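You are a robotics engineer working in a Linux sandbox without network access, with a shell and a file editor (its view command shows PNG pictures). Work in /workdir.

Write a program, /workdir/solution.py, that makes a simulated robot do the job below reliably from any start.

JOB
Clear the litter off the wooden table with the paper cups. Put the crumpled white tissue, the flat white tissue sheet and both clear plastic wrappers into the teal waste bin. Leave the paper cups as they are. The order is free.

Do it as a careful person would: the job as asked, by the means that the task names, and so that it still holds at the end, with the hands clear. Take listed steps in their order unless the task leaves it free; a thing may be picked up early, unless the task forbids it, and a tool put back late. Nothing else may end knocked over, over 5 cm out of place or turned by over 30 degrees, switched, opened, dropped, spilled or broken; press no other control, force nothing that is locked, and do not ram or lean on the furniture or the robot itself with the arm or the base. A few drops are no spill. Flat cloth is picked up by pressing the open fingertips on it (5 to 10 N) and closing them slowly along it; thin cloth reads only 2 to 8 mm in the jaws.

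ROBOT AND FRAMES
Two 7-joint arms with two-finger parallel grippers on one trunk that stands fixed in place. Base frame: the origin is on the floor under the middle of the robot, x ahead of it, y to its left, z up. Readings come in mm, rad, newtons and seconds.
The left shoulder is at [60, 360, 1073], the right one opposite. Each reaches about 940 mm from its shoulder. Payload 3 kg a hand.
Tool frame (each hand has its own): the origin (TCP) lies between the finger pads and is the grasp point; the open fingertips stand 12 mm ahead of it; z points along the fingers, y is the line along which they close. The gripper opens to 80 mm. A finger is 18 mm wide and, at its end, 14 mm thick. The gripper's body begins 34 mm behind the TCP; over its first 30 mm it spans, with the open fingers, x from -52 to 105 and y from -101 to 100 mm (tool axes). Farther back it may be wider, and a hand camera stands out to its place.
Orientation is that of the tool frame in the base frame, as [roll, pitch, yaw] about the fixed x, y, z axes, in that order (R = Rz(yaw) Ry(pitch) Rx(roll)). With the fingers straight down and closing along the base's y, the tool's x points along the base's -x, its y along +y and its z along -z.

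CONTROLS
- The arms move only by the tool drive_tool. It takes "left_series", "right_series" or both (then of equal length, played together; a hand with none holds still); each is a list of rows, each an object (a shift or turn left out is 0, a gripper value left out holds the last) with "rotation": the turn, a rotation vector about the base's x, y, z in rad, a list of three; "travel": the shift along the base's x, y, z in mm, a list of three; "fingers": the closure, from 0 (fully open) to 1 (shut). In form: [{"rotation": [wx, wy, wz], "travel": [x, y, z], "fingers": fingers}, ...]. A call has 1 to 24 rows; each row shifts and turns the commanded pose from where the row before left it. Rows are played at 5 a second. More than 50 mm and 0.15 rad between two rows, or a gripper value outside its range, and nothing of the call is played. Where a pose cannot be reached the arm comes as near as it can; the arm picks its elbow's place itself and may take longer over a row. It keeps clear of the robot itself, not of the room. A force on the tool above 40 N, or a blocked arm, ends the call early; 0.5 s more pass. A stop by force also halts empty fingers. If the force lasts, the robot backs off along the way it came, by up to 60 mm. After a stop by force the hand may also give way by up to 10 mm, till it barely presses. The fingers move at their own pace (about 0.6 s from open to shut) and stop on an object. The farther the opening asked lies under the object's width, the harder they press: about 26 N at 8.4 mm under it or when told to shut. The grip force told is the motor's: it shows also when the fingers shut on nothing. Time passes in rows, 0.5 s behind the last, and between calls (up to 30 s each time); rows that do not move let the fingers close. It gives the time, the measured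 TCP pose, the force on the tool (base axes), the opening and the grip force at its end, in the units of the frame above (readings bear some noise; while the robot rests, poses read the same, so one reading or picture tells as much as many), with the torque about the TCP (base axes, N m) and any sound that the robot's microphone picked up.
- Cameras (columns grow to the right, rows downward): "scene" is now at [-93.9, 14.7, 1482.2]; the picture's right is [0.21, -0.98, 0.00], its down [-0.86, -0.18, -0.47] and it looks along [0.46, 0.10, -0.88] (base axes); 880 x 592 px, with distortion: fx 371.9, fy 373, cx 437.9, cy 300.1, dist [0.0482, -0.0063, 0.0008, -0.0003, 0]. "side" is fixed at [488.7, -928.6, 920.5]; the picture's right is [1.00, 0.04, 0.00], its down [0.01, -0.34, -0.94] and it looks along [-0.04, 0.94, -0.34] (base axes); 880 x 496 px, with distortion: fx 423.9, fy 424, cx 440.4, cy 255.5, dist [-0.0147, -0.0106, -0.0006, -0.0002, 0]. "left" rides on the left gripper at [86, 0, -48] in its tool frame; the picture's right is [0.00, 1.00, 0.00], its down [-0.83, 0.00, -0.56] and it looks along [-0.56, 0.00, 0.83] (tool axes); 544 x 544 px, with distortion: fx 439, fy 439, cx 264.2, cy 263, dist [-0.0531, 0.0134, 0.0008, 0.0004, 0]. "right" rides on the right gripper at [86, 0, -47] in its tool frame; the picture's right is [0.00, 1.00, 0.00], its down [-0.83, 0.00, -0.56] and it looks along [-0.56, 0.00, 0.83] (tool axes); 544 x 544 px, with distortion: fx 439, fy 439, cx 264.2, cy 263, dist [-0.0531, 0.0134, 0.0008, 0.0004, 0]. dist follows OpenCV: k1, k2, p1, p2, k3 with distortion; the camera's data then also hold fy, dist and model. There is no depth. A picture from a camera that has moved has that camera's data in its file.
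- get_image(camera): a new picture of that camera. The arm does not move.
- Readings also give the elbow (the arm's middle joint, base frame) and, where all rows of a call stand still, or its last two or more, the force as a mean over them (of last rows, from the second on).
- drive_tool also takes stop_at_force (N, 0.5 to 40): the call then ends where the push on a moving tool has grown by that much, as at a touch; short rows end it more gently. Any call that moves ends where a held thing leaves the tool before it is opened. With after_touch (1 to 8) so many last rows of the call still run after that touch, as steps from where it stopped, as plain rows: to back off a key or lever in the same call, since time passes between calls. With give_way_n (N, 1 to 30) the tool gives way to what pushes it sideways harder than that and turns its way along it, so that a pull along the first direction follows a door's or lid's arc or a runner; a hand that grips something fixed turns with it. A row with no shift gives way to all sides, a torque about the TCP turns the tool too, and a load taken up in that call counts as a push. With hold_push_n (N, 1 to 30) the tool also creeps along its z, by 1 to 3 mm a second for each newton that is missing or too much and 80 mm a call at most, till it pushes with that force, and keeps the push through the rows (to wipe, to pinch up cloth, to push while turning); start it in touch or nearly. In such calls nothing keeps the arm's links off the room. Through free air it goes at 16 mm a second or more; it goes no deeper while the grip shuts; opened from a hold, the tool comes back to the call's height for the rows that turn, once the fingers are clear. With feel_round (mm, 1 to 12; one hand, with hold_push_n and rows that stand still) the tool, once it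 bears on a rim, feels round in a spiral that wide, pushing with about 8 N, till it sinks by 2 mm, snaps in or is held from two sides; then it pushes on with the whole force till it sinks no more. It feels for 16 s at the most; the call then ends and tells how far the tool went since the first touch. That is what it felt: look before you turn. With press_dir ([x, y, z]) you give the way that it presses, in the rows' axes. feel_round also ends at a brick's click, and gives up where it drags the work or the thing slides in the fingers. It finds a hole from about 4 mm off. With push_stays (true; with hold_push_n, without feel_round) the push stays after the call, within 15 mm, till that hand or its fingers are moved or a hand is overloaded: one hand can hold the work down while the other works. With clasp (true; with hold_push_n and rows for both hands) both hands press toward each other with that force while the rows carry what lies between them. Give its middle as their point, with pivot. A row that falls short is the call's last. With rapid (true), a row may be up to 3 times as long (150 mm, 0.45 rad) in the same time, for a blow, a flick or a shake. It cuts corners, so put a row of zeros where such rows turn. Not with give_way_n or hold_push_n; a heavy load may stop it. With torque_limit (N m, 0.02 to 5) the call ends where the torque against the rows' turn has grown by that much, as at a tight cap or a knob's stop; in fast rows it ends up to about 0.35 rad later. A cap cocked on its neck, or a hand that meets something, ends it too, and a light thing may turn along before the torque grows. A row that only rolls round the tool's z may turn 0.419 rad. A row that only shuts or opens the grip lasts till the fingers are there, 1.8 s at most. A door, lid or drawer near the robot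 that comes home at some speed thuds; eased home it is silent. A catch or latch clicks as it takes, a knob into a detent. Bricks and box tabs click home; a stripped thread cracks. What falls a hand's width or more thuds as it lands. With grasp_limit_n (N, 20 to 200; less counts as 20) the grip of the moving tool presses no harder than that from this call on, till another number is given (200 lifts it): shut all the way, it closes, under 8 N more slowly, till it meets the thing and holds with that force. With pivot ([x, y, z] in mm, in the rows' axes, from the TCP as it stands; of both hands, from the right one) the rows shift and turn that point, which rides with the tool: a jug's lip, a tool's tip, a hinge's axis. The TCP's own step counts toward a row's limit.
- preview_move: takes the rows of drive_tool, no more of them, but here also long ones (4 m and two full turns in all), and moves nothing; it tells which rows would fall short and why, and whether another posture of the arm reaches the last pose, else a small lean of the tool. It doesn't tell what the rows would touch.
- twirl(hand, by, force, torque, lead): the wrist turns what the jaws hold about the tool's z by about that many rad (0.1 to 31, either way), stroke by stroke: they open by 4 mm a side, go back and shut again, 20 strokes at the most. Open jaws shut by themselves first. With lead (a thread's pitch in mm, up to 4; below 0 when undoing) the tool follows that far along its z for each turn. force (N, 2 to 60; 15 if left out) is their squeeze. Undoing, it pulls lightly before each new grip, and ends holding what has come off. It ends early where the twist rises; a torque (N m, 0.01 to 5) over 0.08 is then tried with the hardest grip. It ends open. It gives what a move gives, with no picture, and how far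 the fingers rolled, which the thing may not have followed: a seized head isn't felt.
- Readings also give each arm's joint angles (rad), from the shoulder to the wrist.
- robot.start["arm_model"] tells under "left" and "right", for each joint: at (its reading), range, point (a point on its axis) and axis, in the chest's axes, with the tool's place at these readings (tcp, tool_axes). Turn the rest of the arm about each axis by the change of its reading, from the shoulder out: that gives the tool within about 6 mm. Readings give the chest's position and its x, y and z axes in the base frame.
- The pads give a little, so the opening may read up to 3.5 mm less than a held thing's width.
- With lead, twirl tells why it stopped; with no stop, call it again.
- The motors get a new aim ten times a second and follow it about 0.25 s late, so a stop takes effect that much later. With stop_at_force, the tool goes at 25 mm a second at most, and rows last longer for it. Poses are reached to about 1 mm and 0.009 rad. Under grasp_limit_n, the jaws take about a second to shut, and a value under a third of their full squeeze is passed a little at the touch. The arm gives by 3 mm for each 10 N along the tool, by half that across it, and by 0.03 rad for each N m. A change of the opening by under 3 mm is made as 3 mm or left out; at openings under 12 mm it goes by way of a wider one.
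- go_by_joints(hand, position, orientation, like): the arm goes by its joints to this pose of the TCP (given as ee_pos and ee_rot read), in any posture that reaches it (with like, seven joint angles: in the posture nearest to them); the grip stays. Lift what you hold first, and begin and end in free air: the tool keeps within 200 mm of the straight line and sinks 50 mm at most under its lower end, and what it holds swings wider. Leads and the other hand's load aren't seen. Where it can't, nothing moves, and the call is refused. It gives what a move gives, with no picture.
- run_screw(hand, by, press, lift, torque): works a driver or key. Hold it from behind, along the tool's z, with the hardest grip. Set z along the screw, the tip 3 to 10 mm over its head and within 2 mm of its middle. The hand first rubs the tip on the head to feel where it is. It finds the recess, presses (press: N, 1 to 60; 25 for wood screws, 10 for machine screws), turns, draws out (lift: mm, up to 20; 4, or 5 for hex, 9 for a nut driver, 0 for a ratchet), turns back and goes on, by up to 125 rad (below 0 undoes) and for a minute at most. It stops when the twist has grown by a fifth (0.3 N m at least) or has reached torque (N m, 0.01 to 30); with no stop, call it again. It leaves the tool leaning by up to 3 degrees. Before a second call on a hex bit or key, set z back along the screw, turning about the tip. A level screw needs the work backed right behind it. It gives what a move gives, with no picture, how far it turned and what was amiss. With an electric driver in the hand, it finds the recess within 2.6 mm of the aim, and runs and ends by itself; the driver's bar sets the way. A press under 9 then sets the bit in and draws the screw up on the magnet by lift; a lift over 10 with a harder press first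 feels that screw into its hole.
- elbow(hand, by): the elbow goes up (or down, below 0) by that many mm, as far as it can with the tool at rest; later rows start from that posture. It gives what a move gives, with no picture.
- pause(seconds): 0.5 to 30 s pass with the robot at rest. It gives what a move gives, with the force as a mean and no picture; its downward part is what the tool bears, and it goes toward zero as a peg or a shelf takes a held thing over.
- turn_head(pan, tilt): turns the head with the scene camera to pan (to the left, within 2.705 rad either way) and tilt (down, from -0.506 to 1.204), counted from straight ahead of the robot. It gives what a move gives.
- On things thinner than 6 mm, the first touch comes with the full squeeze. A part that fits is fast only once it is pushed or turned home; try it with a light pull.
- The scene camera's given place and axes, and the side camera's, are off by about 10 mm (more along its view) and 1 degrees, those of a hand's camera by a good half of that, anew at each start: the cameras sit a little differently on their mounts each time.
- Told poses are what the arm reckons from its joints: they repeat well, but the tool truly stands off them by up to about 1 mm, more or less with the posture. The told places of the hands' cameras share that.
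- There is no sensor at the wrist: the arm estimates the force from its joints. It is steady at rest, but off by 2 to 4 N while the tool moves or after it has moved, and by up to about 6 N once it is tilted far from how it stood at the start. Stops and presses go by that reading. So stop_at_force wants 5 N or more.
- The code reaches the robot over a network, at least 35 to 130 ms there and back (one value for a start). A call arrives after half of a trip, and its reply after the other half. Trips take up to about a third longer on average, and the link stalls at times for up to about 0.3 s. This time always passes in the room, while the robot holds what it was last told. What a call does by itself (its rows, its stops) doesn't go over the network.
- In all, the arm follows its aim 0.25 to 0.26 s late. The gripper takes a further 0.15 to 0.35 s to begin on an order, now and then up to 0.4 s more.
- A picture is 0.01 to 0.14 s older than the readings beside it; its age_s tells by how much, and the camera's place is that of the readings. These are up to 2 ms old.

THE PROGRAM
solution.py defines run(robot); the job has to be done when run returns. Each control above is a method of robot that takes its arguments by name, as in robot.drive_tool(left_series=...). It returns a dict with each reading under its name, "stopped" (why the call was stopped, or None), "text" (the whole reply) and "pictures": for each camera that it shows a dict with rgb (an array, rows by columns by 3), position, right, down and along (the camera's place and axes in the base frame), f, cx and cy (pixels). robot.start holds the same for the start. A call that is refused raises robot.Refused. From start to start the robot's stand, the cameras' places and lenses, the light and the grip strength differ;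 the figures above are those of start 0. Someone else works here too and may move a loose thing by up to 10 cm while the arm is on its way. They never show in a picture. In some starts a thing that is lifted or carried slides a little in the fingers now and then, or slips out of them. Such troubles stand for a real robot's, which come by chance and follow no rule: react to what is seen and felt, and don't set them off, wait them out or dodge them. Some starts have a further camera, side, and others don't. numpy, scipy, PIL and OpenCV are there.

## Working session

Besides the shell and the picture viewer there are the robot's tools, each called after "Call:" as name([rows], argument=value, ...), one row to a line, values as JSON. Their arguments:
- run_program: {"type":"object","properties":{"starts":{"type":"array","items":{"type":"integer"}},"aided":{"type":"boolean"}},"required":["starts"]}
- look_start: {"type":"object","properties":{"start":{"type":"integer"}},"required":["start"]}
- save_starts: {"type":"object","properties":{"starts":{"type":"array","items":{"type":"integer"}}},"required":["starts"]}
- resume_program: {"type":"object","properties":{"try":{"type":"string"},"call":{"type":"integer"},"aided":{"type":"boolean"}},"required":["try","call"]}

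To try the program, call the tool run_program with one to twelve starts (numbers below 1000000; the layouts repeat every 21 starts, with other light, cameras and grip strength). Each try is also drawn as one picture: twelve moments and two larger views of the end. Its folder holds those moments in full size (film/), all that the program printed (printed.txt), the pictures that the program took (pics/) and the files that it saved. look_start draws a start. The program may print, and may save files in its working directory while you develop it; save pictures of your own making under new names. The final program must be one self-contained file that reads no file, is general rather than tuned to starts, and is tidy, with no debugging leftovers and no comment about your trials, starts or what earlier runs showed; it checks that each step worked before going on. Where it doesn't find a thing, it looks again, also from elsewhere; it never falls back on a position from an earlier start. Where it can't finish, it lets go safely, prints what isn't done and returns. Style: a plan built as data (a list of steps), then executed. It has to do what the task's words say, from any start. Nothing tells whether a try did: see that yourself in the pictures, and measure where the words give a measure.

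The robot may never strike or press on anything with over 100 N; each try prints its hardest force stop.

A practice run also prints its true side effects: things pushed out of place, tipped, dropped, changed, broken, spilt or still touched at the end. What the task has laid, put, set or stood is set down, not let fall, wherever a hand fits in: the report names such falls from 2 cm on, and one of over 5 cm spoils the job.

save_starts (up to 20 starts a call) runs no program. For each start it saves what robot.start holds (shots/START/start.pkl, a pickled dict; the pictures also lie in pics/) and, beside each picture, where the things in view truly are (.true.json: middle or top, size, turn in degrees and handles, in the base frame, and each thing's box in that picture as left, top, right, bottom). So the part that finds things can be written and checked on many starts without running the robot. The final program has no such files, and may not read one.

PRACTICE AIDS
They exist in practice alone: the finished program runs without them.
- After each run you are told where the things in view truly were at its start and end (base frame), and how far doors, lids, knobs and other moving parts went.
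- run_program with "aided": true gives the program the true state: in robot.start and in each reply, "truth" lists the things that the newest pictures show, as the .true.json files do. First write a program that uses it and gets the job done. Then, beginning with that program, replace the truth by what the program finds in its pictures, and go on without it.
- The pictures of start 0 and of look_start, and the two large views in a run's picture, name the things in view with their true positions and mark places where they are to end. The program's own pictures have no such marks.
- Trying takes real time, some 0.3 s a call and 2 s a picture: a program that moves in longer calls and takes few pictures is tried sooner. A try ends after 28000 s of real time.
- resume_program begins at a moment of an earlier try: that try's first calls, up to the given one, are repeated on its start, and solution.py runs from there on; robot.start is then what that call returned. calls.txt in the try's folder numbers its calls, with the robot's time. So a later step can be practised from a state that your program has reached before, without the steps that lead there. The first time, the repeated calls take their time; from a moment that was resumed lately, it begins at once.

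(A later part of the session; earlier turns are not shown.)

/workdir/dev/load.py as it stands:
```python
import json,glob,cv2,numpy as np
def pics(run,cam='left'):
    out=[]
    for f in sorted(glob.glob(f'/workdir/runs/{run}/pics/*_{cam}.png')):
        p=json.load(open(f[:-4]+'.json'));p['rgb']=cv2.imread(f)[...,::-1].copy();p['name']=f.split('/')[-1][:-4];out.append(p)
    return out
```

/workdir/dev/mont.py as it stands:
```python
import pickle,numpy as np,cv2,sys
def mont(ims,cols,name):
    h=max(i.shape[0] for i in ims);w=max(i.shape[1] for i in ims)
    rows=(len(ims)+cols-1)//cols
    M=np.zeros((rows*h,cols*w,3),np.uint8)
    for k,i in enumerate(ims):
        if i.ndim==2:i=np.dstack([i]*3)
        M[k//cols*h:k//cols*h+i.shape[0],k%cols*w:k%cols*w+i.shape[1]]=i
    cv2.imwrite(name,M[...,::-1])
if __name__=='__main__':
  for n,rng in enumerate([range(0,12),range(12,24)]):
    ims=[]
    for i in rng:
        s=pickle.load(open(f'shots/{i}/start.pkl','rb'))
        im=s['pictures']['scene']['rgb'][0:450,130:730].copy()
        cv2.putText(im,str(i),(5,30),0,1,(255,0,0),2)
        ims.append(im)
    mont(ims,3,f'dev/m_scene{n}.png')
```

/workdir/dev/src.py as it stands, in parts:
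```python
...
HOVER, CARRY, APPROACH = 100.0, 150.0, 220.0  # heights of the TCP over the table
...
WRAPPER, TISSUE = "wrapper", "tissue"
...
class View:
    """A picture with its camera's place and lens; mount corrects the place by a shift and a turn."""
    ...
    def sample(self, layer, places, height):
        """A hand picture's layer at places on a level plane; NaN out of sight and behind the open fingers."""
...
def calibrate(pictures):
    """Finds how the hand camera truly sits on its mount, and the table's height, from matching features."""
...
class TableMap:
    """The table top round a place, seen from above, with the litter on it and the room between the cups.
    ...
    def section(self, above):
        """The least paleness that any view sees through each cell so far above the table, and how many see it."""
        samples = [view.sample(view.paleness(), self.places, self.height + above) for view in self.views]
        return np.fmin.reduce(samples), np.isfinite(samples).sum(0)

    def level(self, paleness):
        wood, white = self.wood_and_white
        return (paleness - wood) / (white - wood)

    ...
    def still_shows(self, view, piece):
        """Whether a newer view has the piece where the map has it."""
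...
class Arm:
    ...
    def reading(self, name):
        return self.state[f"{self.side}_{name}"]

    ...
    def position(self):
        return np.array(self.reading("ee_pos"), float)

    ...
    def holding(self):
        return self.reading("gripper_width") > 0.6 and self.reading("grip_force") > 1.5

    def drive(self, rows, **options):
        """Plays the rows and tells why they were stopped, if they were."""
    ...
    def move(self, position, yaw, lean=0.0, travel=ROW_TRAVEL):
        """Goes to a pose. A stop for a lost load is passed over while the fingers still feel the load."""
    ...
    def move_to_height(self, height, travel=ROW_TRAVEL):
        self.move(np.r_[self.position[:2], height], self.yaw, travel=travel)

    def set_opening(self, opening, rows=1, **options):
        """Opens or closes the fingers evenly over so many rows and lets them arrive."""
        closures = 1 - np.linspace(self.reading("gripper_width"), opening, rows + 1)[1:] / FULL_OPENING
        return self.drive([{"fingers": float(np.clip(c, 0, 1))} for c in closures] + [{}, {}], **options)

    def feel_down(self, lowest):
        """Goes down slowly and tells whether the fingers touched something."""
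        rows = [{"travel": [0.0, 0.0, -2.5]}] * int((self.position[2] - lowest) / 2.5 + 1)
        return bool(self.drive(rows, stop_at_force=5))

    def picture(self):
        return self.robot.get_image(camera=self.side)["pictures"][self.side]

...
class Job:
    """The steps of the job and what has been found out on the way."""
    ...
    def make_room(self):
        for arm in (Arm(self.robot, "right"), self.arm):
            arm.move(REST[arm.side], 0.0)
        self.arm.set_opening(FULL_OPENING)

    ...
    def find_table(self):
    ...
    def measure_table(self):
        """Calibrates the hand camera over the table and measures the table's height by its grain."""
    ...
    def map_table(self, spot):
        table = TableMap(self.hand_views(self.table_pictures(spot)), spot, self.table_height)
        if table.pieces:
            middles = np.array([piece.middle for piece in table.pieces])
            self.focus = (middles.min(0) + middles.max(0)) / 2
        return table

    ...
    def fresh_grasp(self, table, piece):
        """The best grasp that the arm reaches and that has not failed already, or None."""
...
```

```bash
cd /workdir/dev; python summ.py 010; grep -B3 -A4 "passed its limit" ../runs/010_start47/log.txt | cut -c1-420; cat > ends.py <<'E'
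import sys,glob,cv2,numpy as np
from load import pics
from mont import mont
ims=[]
for run in sorted(sum([glob.glob('/workdir/runs/'+a+'*') for a in sys.argv[1].split(',')],[])):
    r=run.split('/')[-1];P=pics(r)
    t=cv2.resize(P[-5]['rgb'],(272,272),interpolation=cv2.INTER_AREA);cv2.putText(t,r[4:],(3,14),0,.5,(255,255,0))
    b=np.clip(P[-2]['rgb'][92:452,92:452].astype(float)*1.5,0,255).astype(np.uint8)
    ims+=[t,cv2.resize(b,(272,272),interpolation=cv2.INTER_AREA)]
mont(ims,int(sys.argv[2]) if len(sys.argv)>2 else 6,'o2.png')
E
python ends.py 010
```

```text
== 010_start44 CAL [ 1.  -2.4 -2.6] [ 0.22  0.66 -0.27] 708.1  [ 344, -171], .317, .137 maps 6 tz ['707.1']
  w [541. 215.] -0.79 64 T0.43 touch722.6 12.0/0 1.8/32 rel[347, -171, 417]
  w [687. 224.] -1.31 64 T0.57 touch722.6 9.3/1 1.5/32 rel[347, -171, 417]
  t [519.  56.] -2.36 80.0 T1.08 touch722.3 22.5/12 21.0/6 RIM-NONE rel[347, -172, 417]
  t [647. 143.] -1.05 60 T1.08 touch723.4 12.3/0 1.8/32 RIM-NONE rel[346, -171, 417]
== 010_start45 CAL [ 4.6  0.4 -7.4] [-0.61 -0.57 -0.92] 713.3  [ 394, -173], .323, .136 maps 6 tz ['713.3']
  w [591. 212.] -0.52 64 T0.53 touch722.1 13.5/0 1.8/34 rel[395, -176, 444]
  w [729. 233.] -1.31 64 T0.61 touch722.1 12.3/0 1.5/17 rel[396, -176, 444]
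  t [570.  56.] -2.36 80.0 T1.06 touch721.8 22.5/12 20.7/6 RIM-NONE rel[394, -177, 444]
  t [687. 140.] -1.05 60 T1.07 touch723.2 12.0/0 1.8/34 RIM-NONE rel[395, -176, 443]
== 010_start46 CAL [-4.5  1.3  1.4] [ 0.22 -0.35 -0.15] 712.3  [ 345, -219], .323, .136 maps 6 tz ['712.3']
  w [541. 165.] -0.52 64 T0.44 touch722.1 12.2/0 1.9/33 rel[344, -216, 464]
  w [687. 179.] -1.31 64 T0.56 touch722.1 12.2/1 1.5/33 rel[346, -218, 464]
  t [533.  33.] -1.83 80.0 T1.05 touch722.1 22.2/9 rel[346, -216, 464]
  t [645.  95.] -1.05 60 T1.07 touch723.4 12.6/1 1.9/33 rel[344, -218, 464]
== 010_start47 CAL [5.6 3.6 1.8] [0.21 0.35 0.6 ] 712.1228368  [ 344, -173], .332, .135 maps 6 tz ['711.1']
  w [540. 213.] -0.52 64 T0.44 touch722.8 STOP<stopped in row 11 (left hand): the force on the tool passed its limit at 40>z723 11.2/0 1.9/5 rel[342, -174, 432]
  w [686. 227.] -1.31 64 T0.62 touch723.0 13.0/0 1.6/38 rel[342, -174, 432]
  t [533.  80.] -1.83 80.0 T1.06 touch723.4 21.4/12 RIM-NONE rel[343, -173, 433]
  t [644. 141.] -1.05 60 T1.07 touch724.1 13.3/0 1.9/38 RIM-NONE rel[344, -173, 432]
== 010_start48 CAL [-0.4  0.9  1.9] [-0.55 -0.46 -0.75] 709.9  [ 394, -171], .333, .134 maps 6 tz ['710.9']
  w [589. 215.] -0.52 64 T0.51 touch722.3 11.9/0 1.7/32 rel[392, -173, 452]
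  w [737. 226.] -1.31 64 T0.56 touch722.3 12.9/0 1.7/32 rel[393, -173, 453]
  t [574.  82.] -1.57 80.0 T1.02 touch722.2 21.8/10 21.4/10 rel[392, -173, 453]
  t [698. 148.] -1.05 60 T1.05 touch723.4 12.2/0 2.0/32 RIM-NONE rel[393, -173, 433]
== 010_start49 CAL [-1.7  7.2  2. ] [ 0.22 -0.14 -0.45] 709.9  [ 341, -223], .312, .139 maps 6 tz ['709.9']
  w [540. 164.] -0.52 64 T0.46 touch722.3 11.5/1 2.1/2 1.7/27 rel[345, -223, 452]
  w [685. 176.] -1.31 64 T0.59 touch722.2 12.6/2 1.7/27 rel[342, -225, 452]
  t [532.  30.] -1.83 80.0 T1.03 touch722.2 21.8/10 22.7/10 rel[343, -224, 452]
  t [646.  95.] -1.05 60 T1.06 touch723.4 11.5/0 2.3/4 RIM-NONE rel[345, -224, 452]
l 57.4 3 {} [540.5 213.6 811.2] -0.53 F [0.1, -0.4, 0.5] w 64.0 0.0 None 
l 58.8 4 {} [540.1 213.  745.6] -0.53 F [2.3, -0.7, 0.7] w 64.0 0.1 None 
l 61.6 13 {'stop_at_force': 5} [540.6 213.1 722.8] -0.52 F [-1.1, 0.8, 1.8] w 64.0 0.0 stopped in row 11 (left hand): the force on the tool changed by as much as was asked; the commanded pose now lies on the row's line, as far along as the tool got 
l 64.5 13 {'hold_push_n': 6} [540.9 213.5 722.7] -0.52 F [0.9, -1.8, 0.6] w 11.2 0.0 stopped in row 11 (left hand): the force on the tool passed its limit at 40 N (the readings are from after the stop); the commanded pose is now the measured one 
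l 70.5 3 {} [541.  213.4 722.7] -0.52 F [1.1, -2.0, -0.2] w 1.9 5.3 None 
l 73.1 10 {} [540.3 213.6 860.5] -0.52 F [0.5, -1.4, -0.6] w 1.9 5.2 None 
l 75.9 11 {} [ 345.2 -173.8  861.9] 0.01 F [0.4, 0.0, 1.5] w 1.9 6.2 None 
RIM Rim(middle=array([ 342.26109414, -174.15604959]), height=np.float64(331.0412497366067), radius=np.float64(135.84499374602294))
```

View /workdir/dev/o2.png

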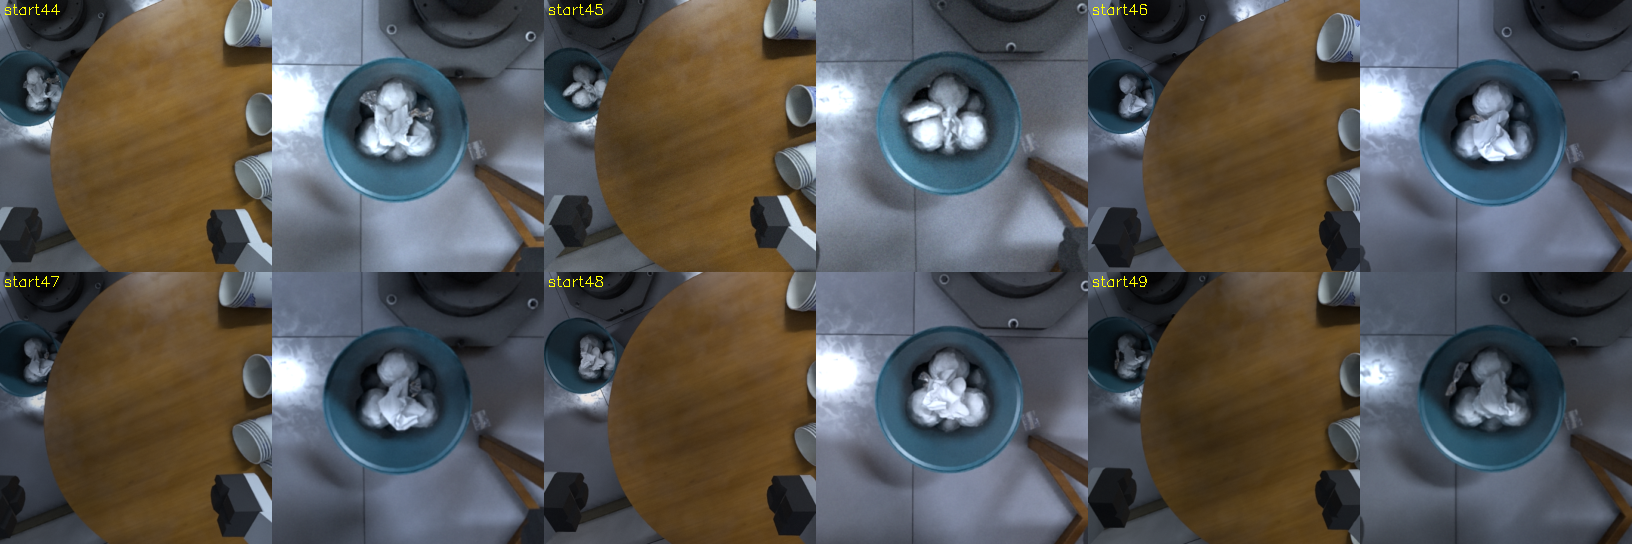

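```bash
cd /workdir/dev; python - <<'E'
s=open('src.py').read()
a='''        return self.reading("gripper_width") > 0.6 and self.reading("grip_force") > 1.5
'''
b='''        """Whether something thin keeps the shut fingers apart, or something thick resists them."""
        width = self.reading("gripper_width")
        return width > 0.6 and (width < 5 or self.reading("grip_force") > 1.5)
'''
assert a in s
open('src.py','w').write(s.replace(a,b))
E
cat > exp1.py <<'E'

def run(robot):
    job=Job(robot);arm=job.arm;rng=np.random.default_rng(int(abs(robot.start['left_ee_pos'][0])*10))
    job.make_room();job.find_table();job.measure_table()
    out=open('exp.txt','w')
    for k in range(14):
        try: table=job.map_table(job.focus)
        except Setback as e: print('map',e,file=out);break
        truth=[(t['name'][:2],[int(v) for v in t['centre']]) for t in robot.get_image(camera='left').get('truth',[]) if 'tissue' in t['name'] or 'wrapper' in t['name']]
        print('SEEN',[(p.kind[0],p.middle.round().astype(int).tolist(),int(p.height),int(p.cells.sum()*2.25)) for p in table.pieces],'TRUE',truth,file=out,flush=True)
        W=[p for p in table.pieces if p.kind==WRAPPER]
        if not W: break
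        piece=min(W,key=lambda p:p.middle[0]) if k%3!=1 else max(W,key=lambda p:p.middle[0])
        g=job.fresh_grasp(table,piece)
        if not g: print('nograsp',file=out);continue
        for above in (APPROACH,HOVER): arm.move(np.r_[g.place,job.table_height+above],g.yaw)
        still=table.still_shows(View(arm.picture(),job.mount),piece)
        arm.set_opening(g.opening);arm.move(np.r_[g.place,job.table_height+34],g.yaw,travel=20)
        arm.feel_down(job.table_height+2);z=arm.position[2];v='ABCD'[rng.integers(4)];st=[]
        if v=='A': st=[arm.set_opening(13,rows=11,hold_push_n=6),arm.set_opening(0)]
        if v=='B': st=[arm.set_opening(13,rows=11),arm.set_opening(0)]
        if v=='C': st=[arm.set_opening(28,rows=8,hold_push_n=5),arm.drive([{'travel':[0,0,2.0]}]),arm.set_opening(13,rows=3),arm.set_opening(0)]
        if v=='D': st=[arm.drive([{'travel':[0,0,1.0]}]),arm.set_opening(13,rows=11),arm.set_opening(0)]
        w0,f0,F=arm.reading('gripper_width'),arm.reading('grip_force'),arm.reading('wrist_force')[2]
        try: arm.move_to_height(job.table_height+90,travel=15)
        except Setback as e: st.append(str(e))
        print('TRY',v,k,still,z,w0,f0,F,arm.holding,arm.reading('gripper_width'),arm.reading('grip_force'),[x[17:75] for x in st if x],file=out,flush=True)
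        try:
            arm.move_to_height(z+14,travel=15)
        except Setback as e: print('down',e,file=out)
        arm.set_opening(64,rows=3);arm.move_to_height(job.carry_height);arm.set_opening(80)
E
cat src.py shim.py exp1.py > ../solution.py
```

```text
(no output)
```

Call:
run_program(starts=[47,50,51,52,53,54], aided=true)

```text
start 47: the program ran to its end; ended at 398 s after 281 calls; force stops 1, the hardest at 40 N; side effects: none; picture: runs/011_start47/film.png
truly, at the start (base frame, mm): crumpled tissue middle [528.0, 72.0, 726.0]; teal waste bin middle [345.0, -172.0, 165.0], turned -90.0 degrees; clear plastic wrapper middle [542.0, 212.0, 715.0], its own corners [[497.0, 254.0, 724.0], [480.0, 212.0, 711.0], [578.0, 163.0, 718.0], [602.0, 202.0, 716.0]], 79% lying open; tissue sheet middle [651.0, 145.0, 714.0], its own corners [[576.0, 180.0, 711.0], [593.0, 94.0, 722.0], [721.0, 131.0, 720.0], [710.0, 198.0, 710.0]], 90% lying open; clear plastic wrapper middle [695.0, 210.0, 719.0], its own corners [[687.0, 253.0, 726.0], [654.0, 237.0, 725.0], [700.0, 160.0, 722.0], [721.0, 176.0, 713.0]], 73% lying open; paper cup middle [646.0, 404.0, 741.0], turned -22.0 degrees; paper cup middle [493.0, 414.0, 743.0], turned 153.0 degrees; paper cup middle [495.0, 418.0, 742.0], turned 153.0 degrees; paper cup middle [498.0, 423.0, 742.0], turned 153.0 degrees; paper cup middle [501.0, 428.0, 741.0], turned 153.0 degrees; paper cup middle [741.0, 349.0, 743.0], turned 9.0 degrees; paper cup middle [741.0, 355.0, 743.0], turned 144.0 degrees; paper cup middle [741.0, 360.0, 742.0], turned 144.0 degrees; paper cup middle [741.0, 365.0, 742.0], turned 32.0 degrees; paper cup middle [741.0, 371.0, 741.0], turned 9.0 degrees; paper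 cup middle [655.0, 488.0, 742.0], turned -117.0 degrees
truly, at the end (base frame, mm): crumpled tissue middle [528.0, 72.0, 726.0]; teal waste bin middle [345.0, -172.0, 165.0], turned -90.0 degrees; clear plastic wrapper middle [480.0, 186.0, 717.0], its own corners [[508.0, 217.0, 725.0], [502.0, 190.0, 710.0], [459.0, 198.0, 720.0], [449.0, 185.0, 715.0]], 22% lying open; tissue sheet middle [649.0, 145.0, 714.0], its own corners [[574.0, 178.0, 711.0], [592.0, 93.0, 721.0], [720.0, 132.0, 721.0], [707.0, 199.0, 710.0]], 90% lying open; clear plastic wrapper middle [687.0, 211.0, 723.0], its own corners [[696.0, 243.0, 714.0], [664.0, 243.0, 726.0], [686.0, 161.0, 727.0], [723.0, 184.0, 710.0]], 51% lying open; paper cup middle [741.0, 349.0, 743.0], turned 9.0 degrees; paper cup middle [741.0, 355.0, 743.0], turned 144.0 degrees; paper cup middle [741.0, 360.0, 742.0], turned 144.0 degrees; paper cup middle [741.0, 365.0, 742.0], turned 32.0 degrees; paper cup middle [741.0, 371.0, 741.0], turned 9.0 degrees; paper cup middle [646.0, 404.0, 741.0], turned -22.0 degrees; paper cup middle [493.0, 414.0, 743.0], turned 153.0 degrees; paper cup middle [495.0, 418.0, 742.0], turned 153.0 degrees; paper cup middle [498.0, 423.0, 742.0], turned 153.0 degrees; paper cup middle [501.0, 428.0, 741.0], turned 153.0 degrees; paper cup middle [810.0, 382.0, 742.0], turned 28.0 degrees

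start 50: the program ran to its end; ended at 592 s after 405 calls; force stops 1, the hardest at 40 N; side effects: none; picture: runs/011_start50/film.png
truly, at the start (base frame, mm): crumpled tissue middle [528.0, 72.0, 726.0]; teal waste bin middle [345.0, -172.0, 165.0], turned -90.0 degrees; clear plastic wrapper middle [542.0, 212.0, 715.0], its own corners [[497.0, 254.0, 724.0], [480.0, 212.0, 711.0], [578.0, 163.0, 718.0], [602.0, 202.0, 716.0]], 79% lying open; tissue sheet middle [651.0, 145.0, 714.0], its own corners [[576.0, 180.0, 711.0], [593.0, 94.0, 722.0], [721.0, 131.0, 720.0], [710.0, 198.0, 710.0]], 90% lying open; clear plastic wrapper middle [695.0, 210.0, 719.0], its own corners [[687.0, 253.0, 726.0], [654.0, 237.0, 725.0], [700.0, 160.0, 722.0], [721.0, 176.0, 713.0]], 73% lying open; paper cup middle [646.0, 404.0, 741.0], turned -22.0 degrees; paper cup middle [493.0, 414.0, 743.0], turned 153.0 degrees; paper cup middle [495.0, 418.0, 742.0], turned 153.0 degrees; paper cup middle [498.0, 423.0, 742.0], turned 153.0 degrees; paper cup middle [741.0, 349.0, 743.0], turned 9.0 degrees; paper cup middle [501.0, 428.0, 741.0], turned 153.0 degrees; paper cup middle [741.0, 355.0, 743.0], turned 144.0 degrees; paper cup middle [741.0, 360.0, 742.0], turned 144.0 degrees; paper cup middle [741.0, 365.0, 742.0], turned 32.0 degrees; paper cup middle [741.0, 371.0, 741.0], turned 9.0 degrees; paper cup middle [655.0, 488.0, 742.0], turned -117.0 degrees
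truly, at the end (base frame, mm): crumpled tissue middle [548.0, 41.0, 726.0]; teal waste bin middle [345.0, -172.0, 165.0], turned -90.0 degrees; clear plastic wrapper middle [483.0, 120.0, 719.0], its own corners [[462.0, 99.0, 721.0], [462.0, 79.0, 722.0], [500.0, 152.0, 735.0], [506.0, 167.0, 716.0]], 28% lying open; tissue sheet middle [639.0, 139.0, 714.0], its own corners [[562.0, 169.0, 711.0], [584.0, 84.0, 721.0], [710.0, 128.0, 721.0], [695.0, 195.0, 710.0]], 90% lying open; clear plastic wrapper middle [677.0, 218.0, 719.0], its own corners [[694.0, 233.0, 720.0], [677.0, 247.0, 716.0], [675.0, 172.0, 721.0], [698.0, 191.0, 710.0]], 34% lying open; paper cup middle [493.0, 414.0, 743.0], turned 153.0 degrees; paper cup middle [495.0, 418.0, 742.0], turned 153.0 degrees; paper cup middle [498.0, 423.0, 742.0], turned 153.0 degrees; paper cup middle [501.0, 428.0, 741.0], turned 153.0 degrees; paper cup middle [646.0, 404.0, 741.0], turned -22.0 degrees; paper cup middle [741.0, 349.0, 743.0], turned 9.0 degrees; paper cup middle [741.0, 371.0, 741.0], turned 9.0 degrees; paper cup middle [655.0, 488.0, 742.0], turned -117.0 degrees; paper cup middle [663.0, 484.0, 742.0], turned 80.0 degrees; paper cup middle [672.0, 481.0, 741.0], turned -145.0 degrees; paper cup middle [548.0, 532.0, 758.0], turned -56.0 degrees

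start 51: the program ran to its end; ended at 454 s after 310 calls; force stops 1, the hardest at 40 N; side effects: none; picture: runs/011_start51/film.png
truly, at the start (base frame, mm): crumpled tissue middle [528.0, 22.0, 726.0]; teal waste bin middle [345.0, -222.0, 165.0], turned -90.0 degrees; clear plastic wrapper middle [542.0, 162.0, 715.0], its own corners [[497.0, 204.0, 724.0], [480.0, 162.0, 711.0], [578.0, 113.0, 718.0], [602.0, 152.0, 716.0]], 79% lying open; tissue sheet middle [651.0, 95.0, 714.0], its own corners [[576.0, 130.0, 711.0], [593.0, 44.0, 722.0], [721.0, 81.0, 720.0], [710.0, 148.0, 710.0]], 90% lying open; clear plastic wrapper middle [695.0, 160.0, 719.0], its own corners [[687.0, 203.0, 726.0], [654.0, 187.0, 725.0], [700.0, 110.0, 722.0], [721.0, 126.0, 713.0]], 73% lying open; paper cup middle [646.0, 354.0, 741.0], turned -22.0 degrees; paper cup middle [680.0, 504.0, 795.0], turned -175.0 degrees; paper cup middle [681.0, 509.0, 794.0], turned -74.0 degrees; paper cup middle [493.0, 364.0, 743.0], turned 153.0 degrees; paper cup middle [495.0, 368.0, 742.0], turned 153.0 degrees; paper cup middle [498.0, 373.0, 742.0], turned 153.0 degrees; paper cup middle [501.0, 378.0, 741.0], turned 153.0 degrees; paper cup middle [655.0, 438.0, 742.0], turned -117.0 degrees; paper cup middle [663.0, 434.0, 742.0], turned 80.0 degrees; paper cup middle [672.0, 431.0, 741.0], turned -145.0 degrees; paper cup middle [548.0, 482.0, 758.0], turned -56.0 degrees
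truly, at the end (base frame, mm): crumpled tissue middle [528.0, 22.0, 726.0]; teal waste bin middle [345.0, -222.0, 165.0], turned -90.0 degrees; clear plastic wrapper middle [538.0, 86.0, 717.0], its own corners [[485.0, 69.0, 710.0], [496.0, 68.0, 711.0], [588.0, 84.0, 717.0], [573.0, 107.0, 731.0]], 32% lying open; tissue sheet middle [648.0, 94.0, 714.0], its own corners [[573.0, 128.0, 711.0], [591.0, 42.0, 721.0], [719.0, 81.0, 721.0], [706.0, 148.0, 710.0]], 90% lying open; clear plastic wrapper middle [618.0, 187.0, 719.0], its own corners [[632.0, 213.0, 718.0], [619.0, 220.0, 719.0], [616.0, 148.0, 732.0], [633.0, 161.0, 719.0]], 24% lying open; paper cup middle [741.0, 299.0, 743.0], turned 9.0 degrees; paper cup middle [741.0, 305.0, 743.0], turned 144.0 degrees; paper cup middle [741.0, 310.0, 742.0], turned 144.0 degrees; paper cup middle [741.0, 315.0, 742.0], turned 32.0 degrees; paper cup middle [741.0, 321.0, 741.0], turned 9.0 degrees; paper cup middle [646.0, 354.0, 741.0], turned -22.0 degrees; paper cup middle [810.0, 332.0, 742.0], turned 28.0 degrees; paper cup middle [808.0, 337.0, 742.0], turned -169.0 degrees; paper cup middle [806.0, 342.0, 741.0], turned 56.0 degrees; paper cup middle [493.0, 364.0, 743.0], turned 153.0 degrees; paper cup middle [495.0, 368.0, 742.0], turned 153.0 degrees

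start 52: the program ran to its end; ended at 429 s after 312 calls; force stops 1, the hardest at 40 N; side effects: none; picture: runs/011_start52/film.png
truly, at the start (base frame, mm): crumpled tissue middle [528.0, 73.0, 726.0]; teal waste bin middle [345.0, -172.0, 165.0], turned -90.0 degrees; clear plastic wrapper middle [541.0, 212.0, 715.0], its own corners [[497.0, 254.0, 724.0], [480.0, 212.0, 711.0], [578.0, 163.0, 718.0], [602.0, 202.0, 716.0]], 79% lying open; tissue sheet middle [651.0, 145.0, 714.0], its own corners [[576.0, 180.0, 711.0], [593.0, 95.0, 722.0], [721.0, 131.0, 720.0], [710.0, 198.0, 710.0]], 90% lying open; clear plastic wrapper middle [695.0, 210.0, 719.0], its own corners [[687.0, 253.0, 726.0], [654.0, 238.0, 725.0], [700.0, 160.0, 722.0], [721.0, 176.0, 713.0]], 73% lying open; paper cup middle [493.0, 414.0, 743.0], turned 153.0 degrees; paper cup middle [495.0, 418.0, 742.0], turned 153.0 degrees; paper cup middle [498.0, 423.0, 742.0], turned 153.0 degrees; paper cup middle [501.0, 428.0, 741.0], turned 153.0 degrees; paper cup middle [646.0, 404.0, 741.0], turned -22.0 degrees; paper cup middle [548.0, 532.0, 758.0], turned -56.0 degrees; paper cup middle [548.0, 532.0, 753.0], turned -56.0 degrees; paper cup middle [655.0, 488.0, 742.0], turned -117.0 degrees; paper cup middle [663.0, 484.0, 742.0], turned 80.0 degrees; paper cup middle [671.0, 481.0, 741.0], turned -145.0 degrees; paper cup middle [680.0, 554.0, 795.0], turned -175.0 degrees
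truly, at the end (base frame, mm): crumpled tissue middle [528.0, 73.0, 726.0]; teal waste bin middle [345.0, -172.0, 165.0], turned -90.0 degrees; clear plastic wrapper middle [507.0, 162.0, 717.0], its own corners [[458.0, 154.0, 714.0], [467.0, 152.0, 714.0], [539.0, 138.0, 723.0], [548.0, 161.0, 726.0]], 23% lying open; tissue sheet middle [650.0, 145.0, 714.0], its own corners [[574.0, 179.0, 711.0], [592.0, 93.0, 722.0], [720.0, 131.0, 720.0], [707.0, 200.0, 710.0]], 90% lying open; clear plastic wrapper middle [686.0, 216.0, 724.0], its own corners [[692.0, 241.0, 713.0], [667.0, 251.0, 738.0], [699.0, 168.0, 730.0], [719.0, 207.0, 710.0]], 37% lying open; paper cup middle [741.0, 349.0, 743.0], turned 9.0 degrees; paper cup middle [741.0, 355.0, 743.0], turned 144.0 degrees; paper cup middle [741.0, 360.0, 742.0], turned 144.0 degrees; paper cup middle [741.0, 366.0, 742.0], turned 32.0 degrees; paper cup middle [741.0, 371.0, 741.0], turned 9.0 degrees; paper cup middle [646.0, 404.0, 741.0], turned -22.0 degrees; paper cup middle [810.0, 382.0, 742.0], turned 28.0 degrees; paper cup middle [808.0, 387.0, 742.0], turned -169.0 degrees; paper cup middle [806.0, 392.0, 741.0], turned 56.0 degrees; paper cup middle [493.0, 414.0, 743.0], turned 153.0 degrees; paper cup middle [495.0, 418.0, 742.0], turned 153.0 degrees

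start 53: the program ran to its end; ended at 492 s after 337 calls; force stops 3, the hardest at 40 N; side effects: none; picture: runs/011_start53/film.png
truly, at the start (base frame, mm): crumpled tissue middle [528.0, 73.0, 726.0]; teal waste bin middle [345.0, -172.0, 165.0], turned -90.0 degrees; clear plastic wrapper middle [541.0, 212.0, 715.0], its own corners [[497.0, 254.0, 724.0], [480.0, 212.0, 711.0], [578.0, 163.0, 718.0], [602.0, 202.0, 716.0]], 79% lying open; tissue sheet middle [651.0, 145.0, 714.0], its own corners [[576.0, 180.0, 711.0], [593.0, 95.0, 722.0], [721.0, 131.0, 720.0], [710.0, 198.0, 710.0]], 90% lying open; clear plastic wrapper middle [695.0, 210.0, 719.0], its own corners [[687.0, 253.0, 726.0], [654.0, 238.0, 725.0], [700.0, 160.0, 722.0], [721.0, 176.0, 713.0]], 73% lying open; paper cup middle [493.0, 414.0, 743.0], turned 153.0 degrees; paper cup middle [495.0, 418.0, 742.0], turned 153.0 degrees; paper cup middle [498.0, 423.0, 742.0], turned 153.0 degrees; paper cup middle [501.0, 428.0, 741.0], turned 153.0 degrees; paper cup middle [646.0, 404.0, 741.0], turned -22.0 degrees; paper cup middle [548.0, 532.0, 758.0], turned -56.0 degrees; paper cup middle [548.0, 532.0, 753.0], turned -56.0 degrees; paper cup middle [741.0, 349.0, 743.0], turned 9.0 degrees; paper cup middle [741.0, 355.0, 743.0], turned 144.0 degrees; paper cup middle [655.0, 488.0, 742.0], turned -117.0 degrees; paper cup middle [741.0, 360.0, 742.0], turned 144.0 degrees
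truly, at the end (base frame, mm): crumpled tissue middle [528.0, 73.0, 726.0]; teal waste bin middle [345.0, -172.0, 165.0], turned -90.0 degrees; clear plastic wrapper middle [515.0, 162.0, 717.0], its own corners [[470.0, 187.0, 715.0], [499.0, 204.0, 720.0], [558.0, 131.0, 729.0], [542.0, 129.0, 713.0]], 35% lying open; tissue sheet middle [650.0, 145.0, 714.0], its own corners [[574.0, 179.0, 711.0], [592.0, 93.0, 721.0], [720.0, 132.0, 721.0], [708.0, 198.0, 710.0]], 90% lying open; clear plastic wrapper middle [638.0, 184.0, 720.0], its own corners [[626.0, 201.0, 726.0], [628.0, 212.0, 718.0], [635.0, 141.0, 735.0], [640.0, 156.0, 717.0]], 35% lying open; paper cup middle [741.0, 349.0, 743.0], turned 9.0 degrees; paper cup middle [741.0, 355.0, 743.0], turned 144.0 degrees; paper cup middle [741.0, 360.0, 742.0], turned 144.0 degrees; paper cup middle [741.0, 366.0, 742.0], turned 32.0 degrees; paper cup middle [741.0, 371.0, 741.0], turned 9.0 degrees; paper cup middle [646.0, 404.0, 741.0], turned -22.0 degrees; paper cup middle [810.0, 382.0, 742.0], turned 28.0 degrees; paper cup middle [808.0, 387.0, 742.0], turned -169.0 degrees; paper cup middle [806.0, 392.0, 741.0], turned 56.0 degrees; paper cup middle [493.0, 414.0, 743.0], turned 153.0 degrees; paper cup middle [495.0, 418.0, 742.0], turned 153.0 degrees

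start 54: the program ran to its end; ended at 489 s after 338 calls; force stops 0; side effects: none; picture: runs/011_start54/film.png
truly, at the start (base frame, mm): crumpled tissue middle [528.0, 73.0, 726.0]; teal waste bin middle [345.0, -172.0, 165.0], turned -90.0 degrees; clear plastic wrapper middle [541.0, 212.0, 715.0], its own corners [[497.0, 254.0, 724.0], [480.0, 212.0, 711.0], [578.0, 163.0, 718.0], [602.0, 202.0, 716.0]], 79% lying open; tissue sheet middle [651.0, 145.0, 714.0], its own corners [[576.0, 180.0, 711.0], [593.0, 95.0, 722.0], [721.0, 131.0, 720.0], [710.0, 198.0, 710.0]], 90% lying open; clear plastic wrapper middle [695.0, 210.0, 719.0], its own corners [[687.0, 253.0, 726.0], [654.0, 238.0, 725.0], [700.0, 160.0, 722.0], [721.0, 176.0, 713.0]], 73% lying open; paper cup middle [493.0, 414.0, 743.0], turned 153.0 degrees; paper cup middle [495.0, 418.0, 742.0], turned 153.0 degrees; paper cup middle [498.0, 423.0, 742.0], turned 153.0 degrees; paper cup middle [501.0, 428.0, 741.0], turned 153.0 degrees; paper cup middle [646.0, 404.0, 741.0], turned -22.0 degrees; paper cup middle [548.0, 532.0, 758.0], turned -56.0 degrees; paper cup middle [548.0, 532.0, 753.0], turned -56.0 degrees; paper cup middle [655.0, 488.0, 742.0], turned -117.0 degrees; paper cup middle [663.0, 484.0, 742.0], turned 80.0 degrees; paper cup middle [741.0, 349.0, 743.0], turned 9.0 degrees; paper cup middle [741.0, 355.0, 743.0], turned 144.0 degrees
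truly, at the end (base frame, mm): crumpled tissue middle [528.0, 73.0, 726.0]; teal waste bin middle [345.0, -172.0, 165.0], turned -90.0 degrees; clear plastic wrapper middle [591.0, 267.0, 715.0], its own corners [[601.0, 292.0, 725.0], [589.0, 267.0, 715.0], [591.0, 218.0, 721.0], [599.0, 236.0, 713.0]], 28% lying open; tissue sheet middle [628.0, 183.0, 714.0], its own corners [[573.0, 242.0, 711.0], [558.0, 157.0, 724.0], [690.0, 146.0, 721.0], [690.0, 215.0, 714.0]], 83% lying open; clear plastic wrapper middle [657.0, 205.0, 721.0], its own corners [[624.0, 209.0, 721.0], [634.0, 209.0, 716.0], [686.0, 187.0, 719.0], [686.0, 222.0, 722.0]], 31% lying open; paper cup middle [741.0, 349.0, 743.0], turned 9.0 degrees; paper cup middle [741.0, 355.0, 743.0], turned 144.0 degrees; paper cup middle [741.0, 360.0, 742.0], turned 144.0 degrees; paper cup middle [741.0, 366.0, 742.0], turned 32.0 degrees; paper cup middle [741.0, 371.0, 741.0], turned 9.0 degrees; paper cup middle [646.0, 404.0, 741.0], turned -22.0 degrees; paper cup middle [810.0, 382.0, 742.0], turned 28.0 degrees; paper cup middle [808.0, 387.0, 742.0], turned -169.0 degrees; paper cup middle [806.0, 392.0, 741.0], turned 56.0 degrees; paper cup middle [493.0, 414.0, 743.0], turned 153.0 degrees; paper cup middle [495.0, 418.0, 742.0], turned 153.0 degrees
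```

```bash
cd /workdir/runs; cat 011_start*/exp.txt | grep TRY | awk '{v=$2; n[v]++; if($9=="True") h[v]++; if($0~/limit/) f[v]++; if($10>0.6 && $11<8) l[v]++} END{for(v in n) print v,"n",n[v],"held",h[v]+0,"force",f[v]+0,"weak",l[v]+0}'; for r in 011_start*; do echo == $r; grep TRY $r/exp.txt | grep -E "False|limit|left the" | cut -c1-130; grep -v -E "TRY|SEEN" $r/exp.txt | cut -c1-100; grep SEEN $r/exp.txt | sed 's/TRUE.*//' | grep -o "('w', \[[0-9, -]*\], 0, [0-9]*)\|SEEN" | tr -d "\n" | sed "s/SEEN/|/g; s/('w', \[[0-9, -]*\], 0,//g; s/)//g"; echo; tail -1 $r/exp.txt | cut -c1-250; done
```

```text
A n 15 held 15 force 3 weak 3
B n 22 held 22 force 0 weak 3
C n 15 held 14 force 2 weak 2
D n 13 held 13 force 0 weak 3
== 011_start47
TRY A 8 True 722.9 1.6 38.3 0.1 True 1.6 37.6 ['(left hand): the force on the tool passed its limit at 40 ']
| 4398 1921| 1948 1352 1282| 1334 1327| 1768| 1761| 724 378| 834| 551| 522|
SEEN [('t', [648, 144], 3, 11549), ('t', [527, 70], 27, 5528)] TRUE [('cr', [528, 72, 726]), ('cl', [480, 186, 717]), ('ti', [649, 145, 714]), ('cl', [687, 211, 723])]
== 011_start50
TRY C 0 True 722.7 1.7 23.5 -0.9 True 1.7 23.5 ['(left hand): the force on the tool passed its limit at 40 ']
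TRY C 12 False 722.5 1.7 23.8 0.0 True 1.7 24.1 []
| 4338 1894| 1926 1143 1131| 2115 1154 1138| 2083 1469| 2058 1170 443| 1305 1075 551| 1318 654| 1401 1017| 1008| 920| 837| 519 515| 625| 796
TRY B 13 True 732.8 1.7 24.3 0.9 True 1.7 24.4 []
== 011_start51
| 4356 1953| 2650 2011| 2578 2542| 2499 1422 409| 2504 771| 776 765| 742| 2400| 681| 906|
SEEN [('t', [645, 95], 3, 11286), ('t', [527, 21], 27, 5535), ('t', [512, 70], 0, 591)] TRUE [('cr', [528, 22, 726]), ('cl', [538, 86, 717]), ('ti', [648, 94, 714]), ('cl', [618, 187, 719])]
== 011_start52
TRY C 0 True 722.6 1.8 36.8 -0.1 True 1.8 36.6 ['(left hand): the force on the tool passed its limit at 40 ']
| 4286 1883| 1926 1008| 1881 1017 355| 1795 1271| 1867 1453| 1469| 497 360| 1761| 747| 481|
SEEN [('t', [647, 145], 3, 11209), ('t', [526, 72], 30, 5418)] TRUE [('cr', [528, 73, 726]), ('cl', [507, 162, 717]), ('ti', [650, 145, 714]), ('cl', [686, 216, 724])]
== 011_start53
TRY A 4 True 722.3 1.5 38.5 -0.6 True 1.5 38.1 ['(left hand): the force on the tool passed its limit at 40 ']
TRY C 6 False 722.3 1.7 41.8 1.7 True 1.7 42.4 []
TRY A 9 True 722.4 1.7 41.6 0.2 True 1.7 41.8 ['(left hand): the force on the tool passed its limit at 40 ']
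| 4315 1926| 1991 999 981| 1953 985 909| 1923 1757| 1946 1671| 1660 783| 1026 796| 1041 765 393| 1053 483 400| 474| 499|
SEEN [('t', [648, 145], 3, 11310), ('t', [528, 70], 27, 5422), ('t', [529, 147], 6, 587)] TRUE [('cr', [528, 73, 726]), ('cl', [515, 162, 717]), ('ti', [650, 145, 714]), ('cl', [638, 184, 720])]
== 011_start54
TRY C 7 True 723.7 0.0 28.7 3.6 False 0.0 29.3 []
| 4374 1962| 1944 1192 1046| 1372 1199 994| 3012 1377| 2018 1406| 2004 1354| 1361 834| 1350 951| 933 765| 1030 834| 789 634|
SEEN [('t', [624, 184], 3, 10134), ('t', [528, 72], 24, 5240)] TRUE [('cr', [528, 73, 726]), ('cl', [591, 267, 715]), ('ti', [628, 183, 714]), ('cl', [657, 205, 721])]
```

```bash
cd /workdir/dev; cat > replay.py <<'E'
import re,numpy as np,src as S
from load import pics
def surveys(run):
    """exp1 runs: start, 4 calib views, then per cycle 4 views + 1 extra + optional hover"""
    P=pics(run)[1:];m,_=S.calibrate(P[:4]);P=P[4:]
    maps=[l for l in open(f'/workdir/runs/{run}/log.txt') if l.startswith('MAP')][1:]
    truth=[eval(l.split('TRUE')[1]) for l in open(f'/workdir/runs/{run}/exp.txt') if l.startswith('SEEN')]
    for k,l in enumerate(maps):
        c=np.array(re.search(r'\[(.*?)\]',l)[1].split(),float);z=float(l.split('] ')[1].split()[0])
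        yield [S.View(p,m) for p in P[6*k:6*k+4]],c,z,truth[k]
E
cat > t2.py <<'E'
from replay import *
from mont import mont
import cv2
ims=[]
for run,ks in [('011_start47',[1,9]),('011_start51',[10]),('011_start52',[10]),('011_start53',[11]),('011_start54',[11])]:
    for k,(V,c,z,t) in enumerate(surveys(run)):
        if k not in ks: continue
        T=S.TableMap(V,c,z);sl=(slice(140,340),slice(140,340));pl=T.places[sl]
        v=V[1];rgb=np.dstack([np.nan_to_num(v.sample(x,pl,z+5)) for x in (v.red,v.green,v.blue)]).clip(0,255).astype(np.uint8)
        L=[np.clip(np.nan_to_num(T.level(T.section(a)[0]))[sl]*200,0,255).astype(np.uint8) for a in (2,10)]
        B=np.fmin.reduce([u.sample(u.blue,pl,z+5) for u in V]);B=np.clip(B*1.2,0,255).astype(np.uint8)
        ims.append([cv2.resize(x[::-1,::-1],None,fx=1.4,fy=1.4) for x in [rgb]+[cv2.applyColorMap(l,cv2.COLORMAP_TURBO)[...,::-1] for l in L+[B]]])
mont([i[j] for j in range(4) for i in ims],len(ims),'o.png')
E
python t2.py
```

```text
(no output)
```

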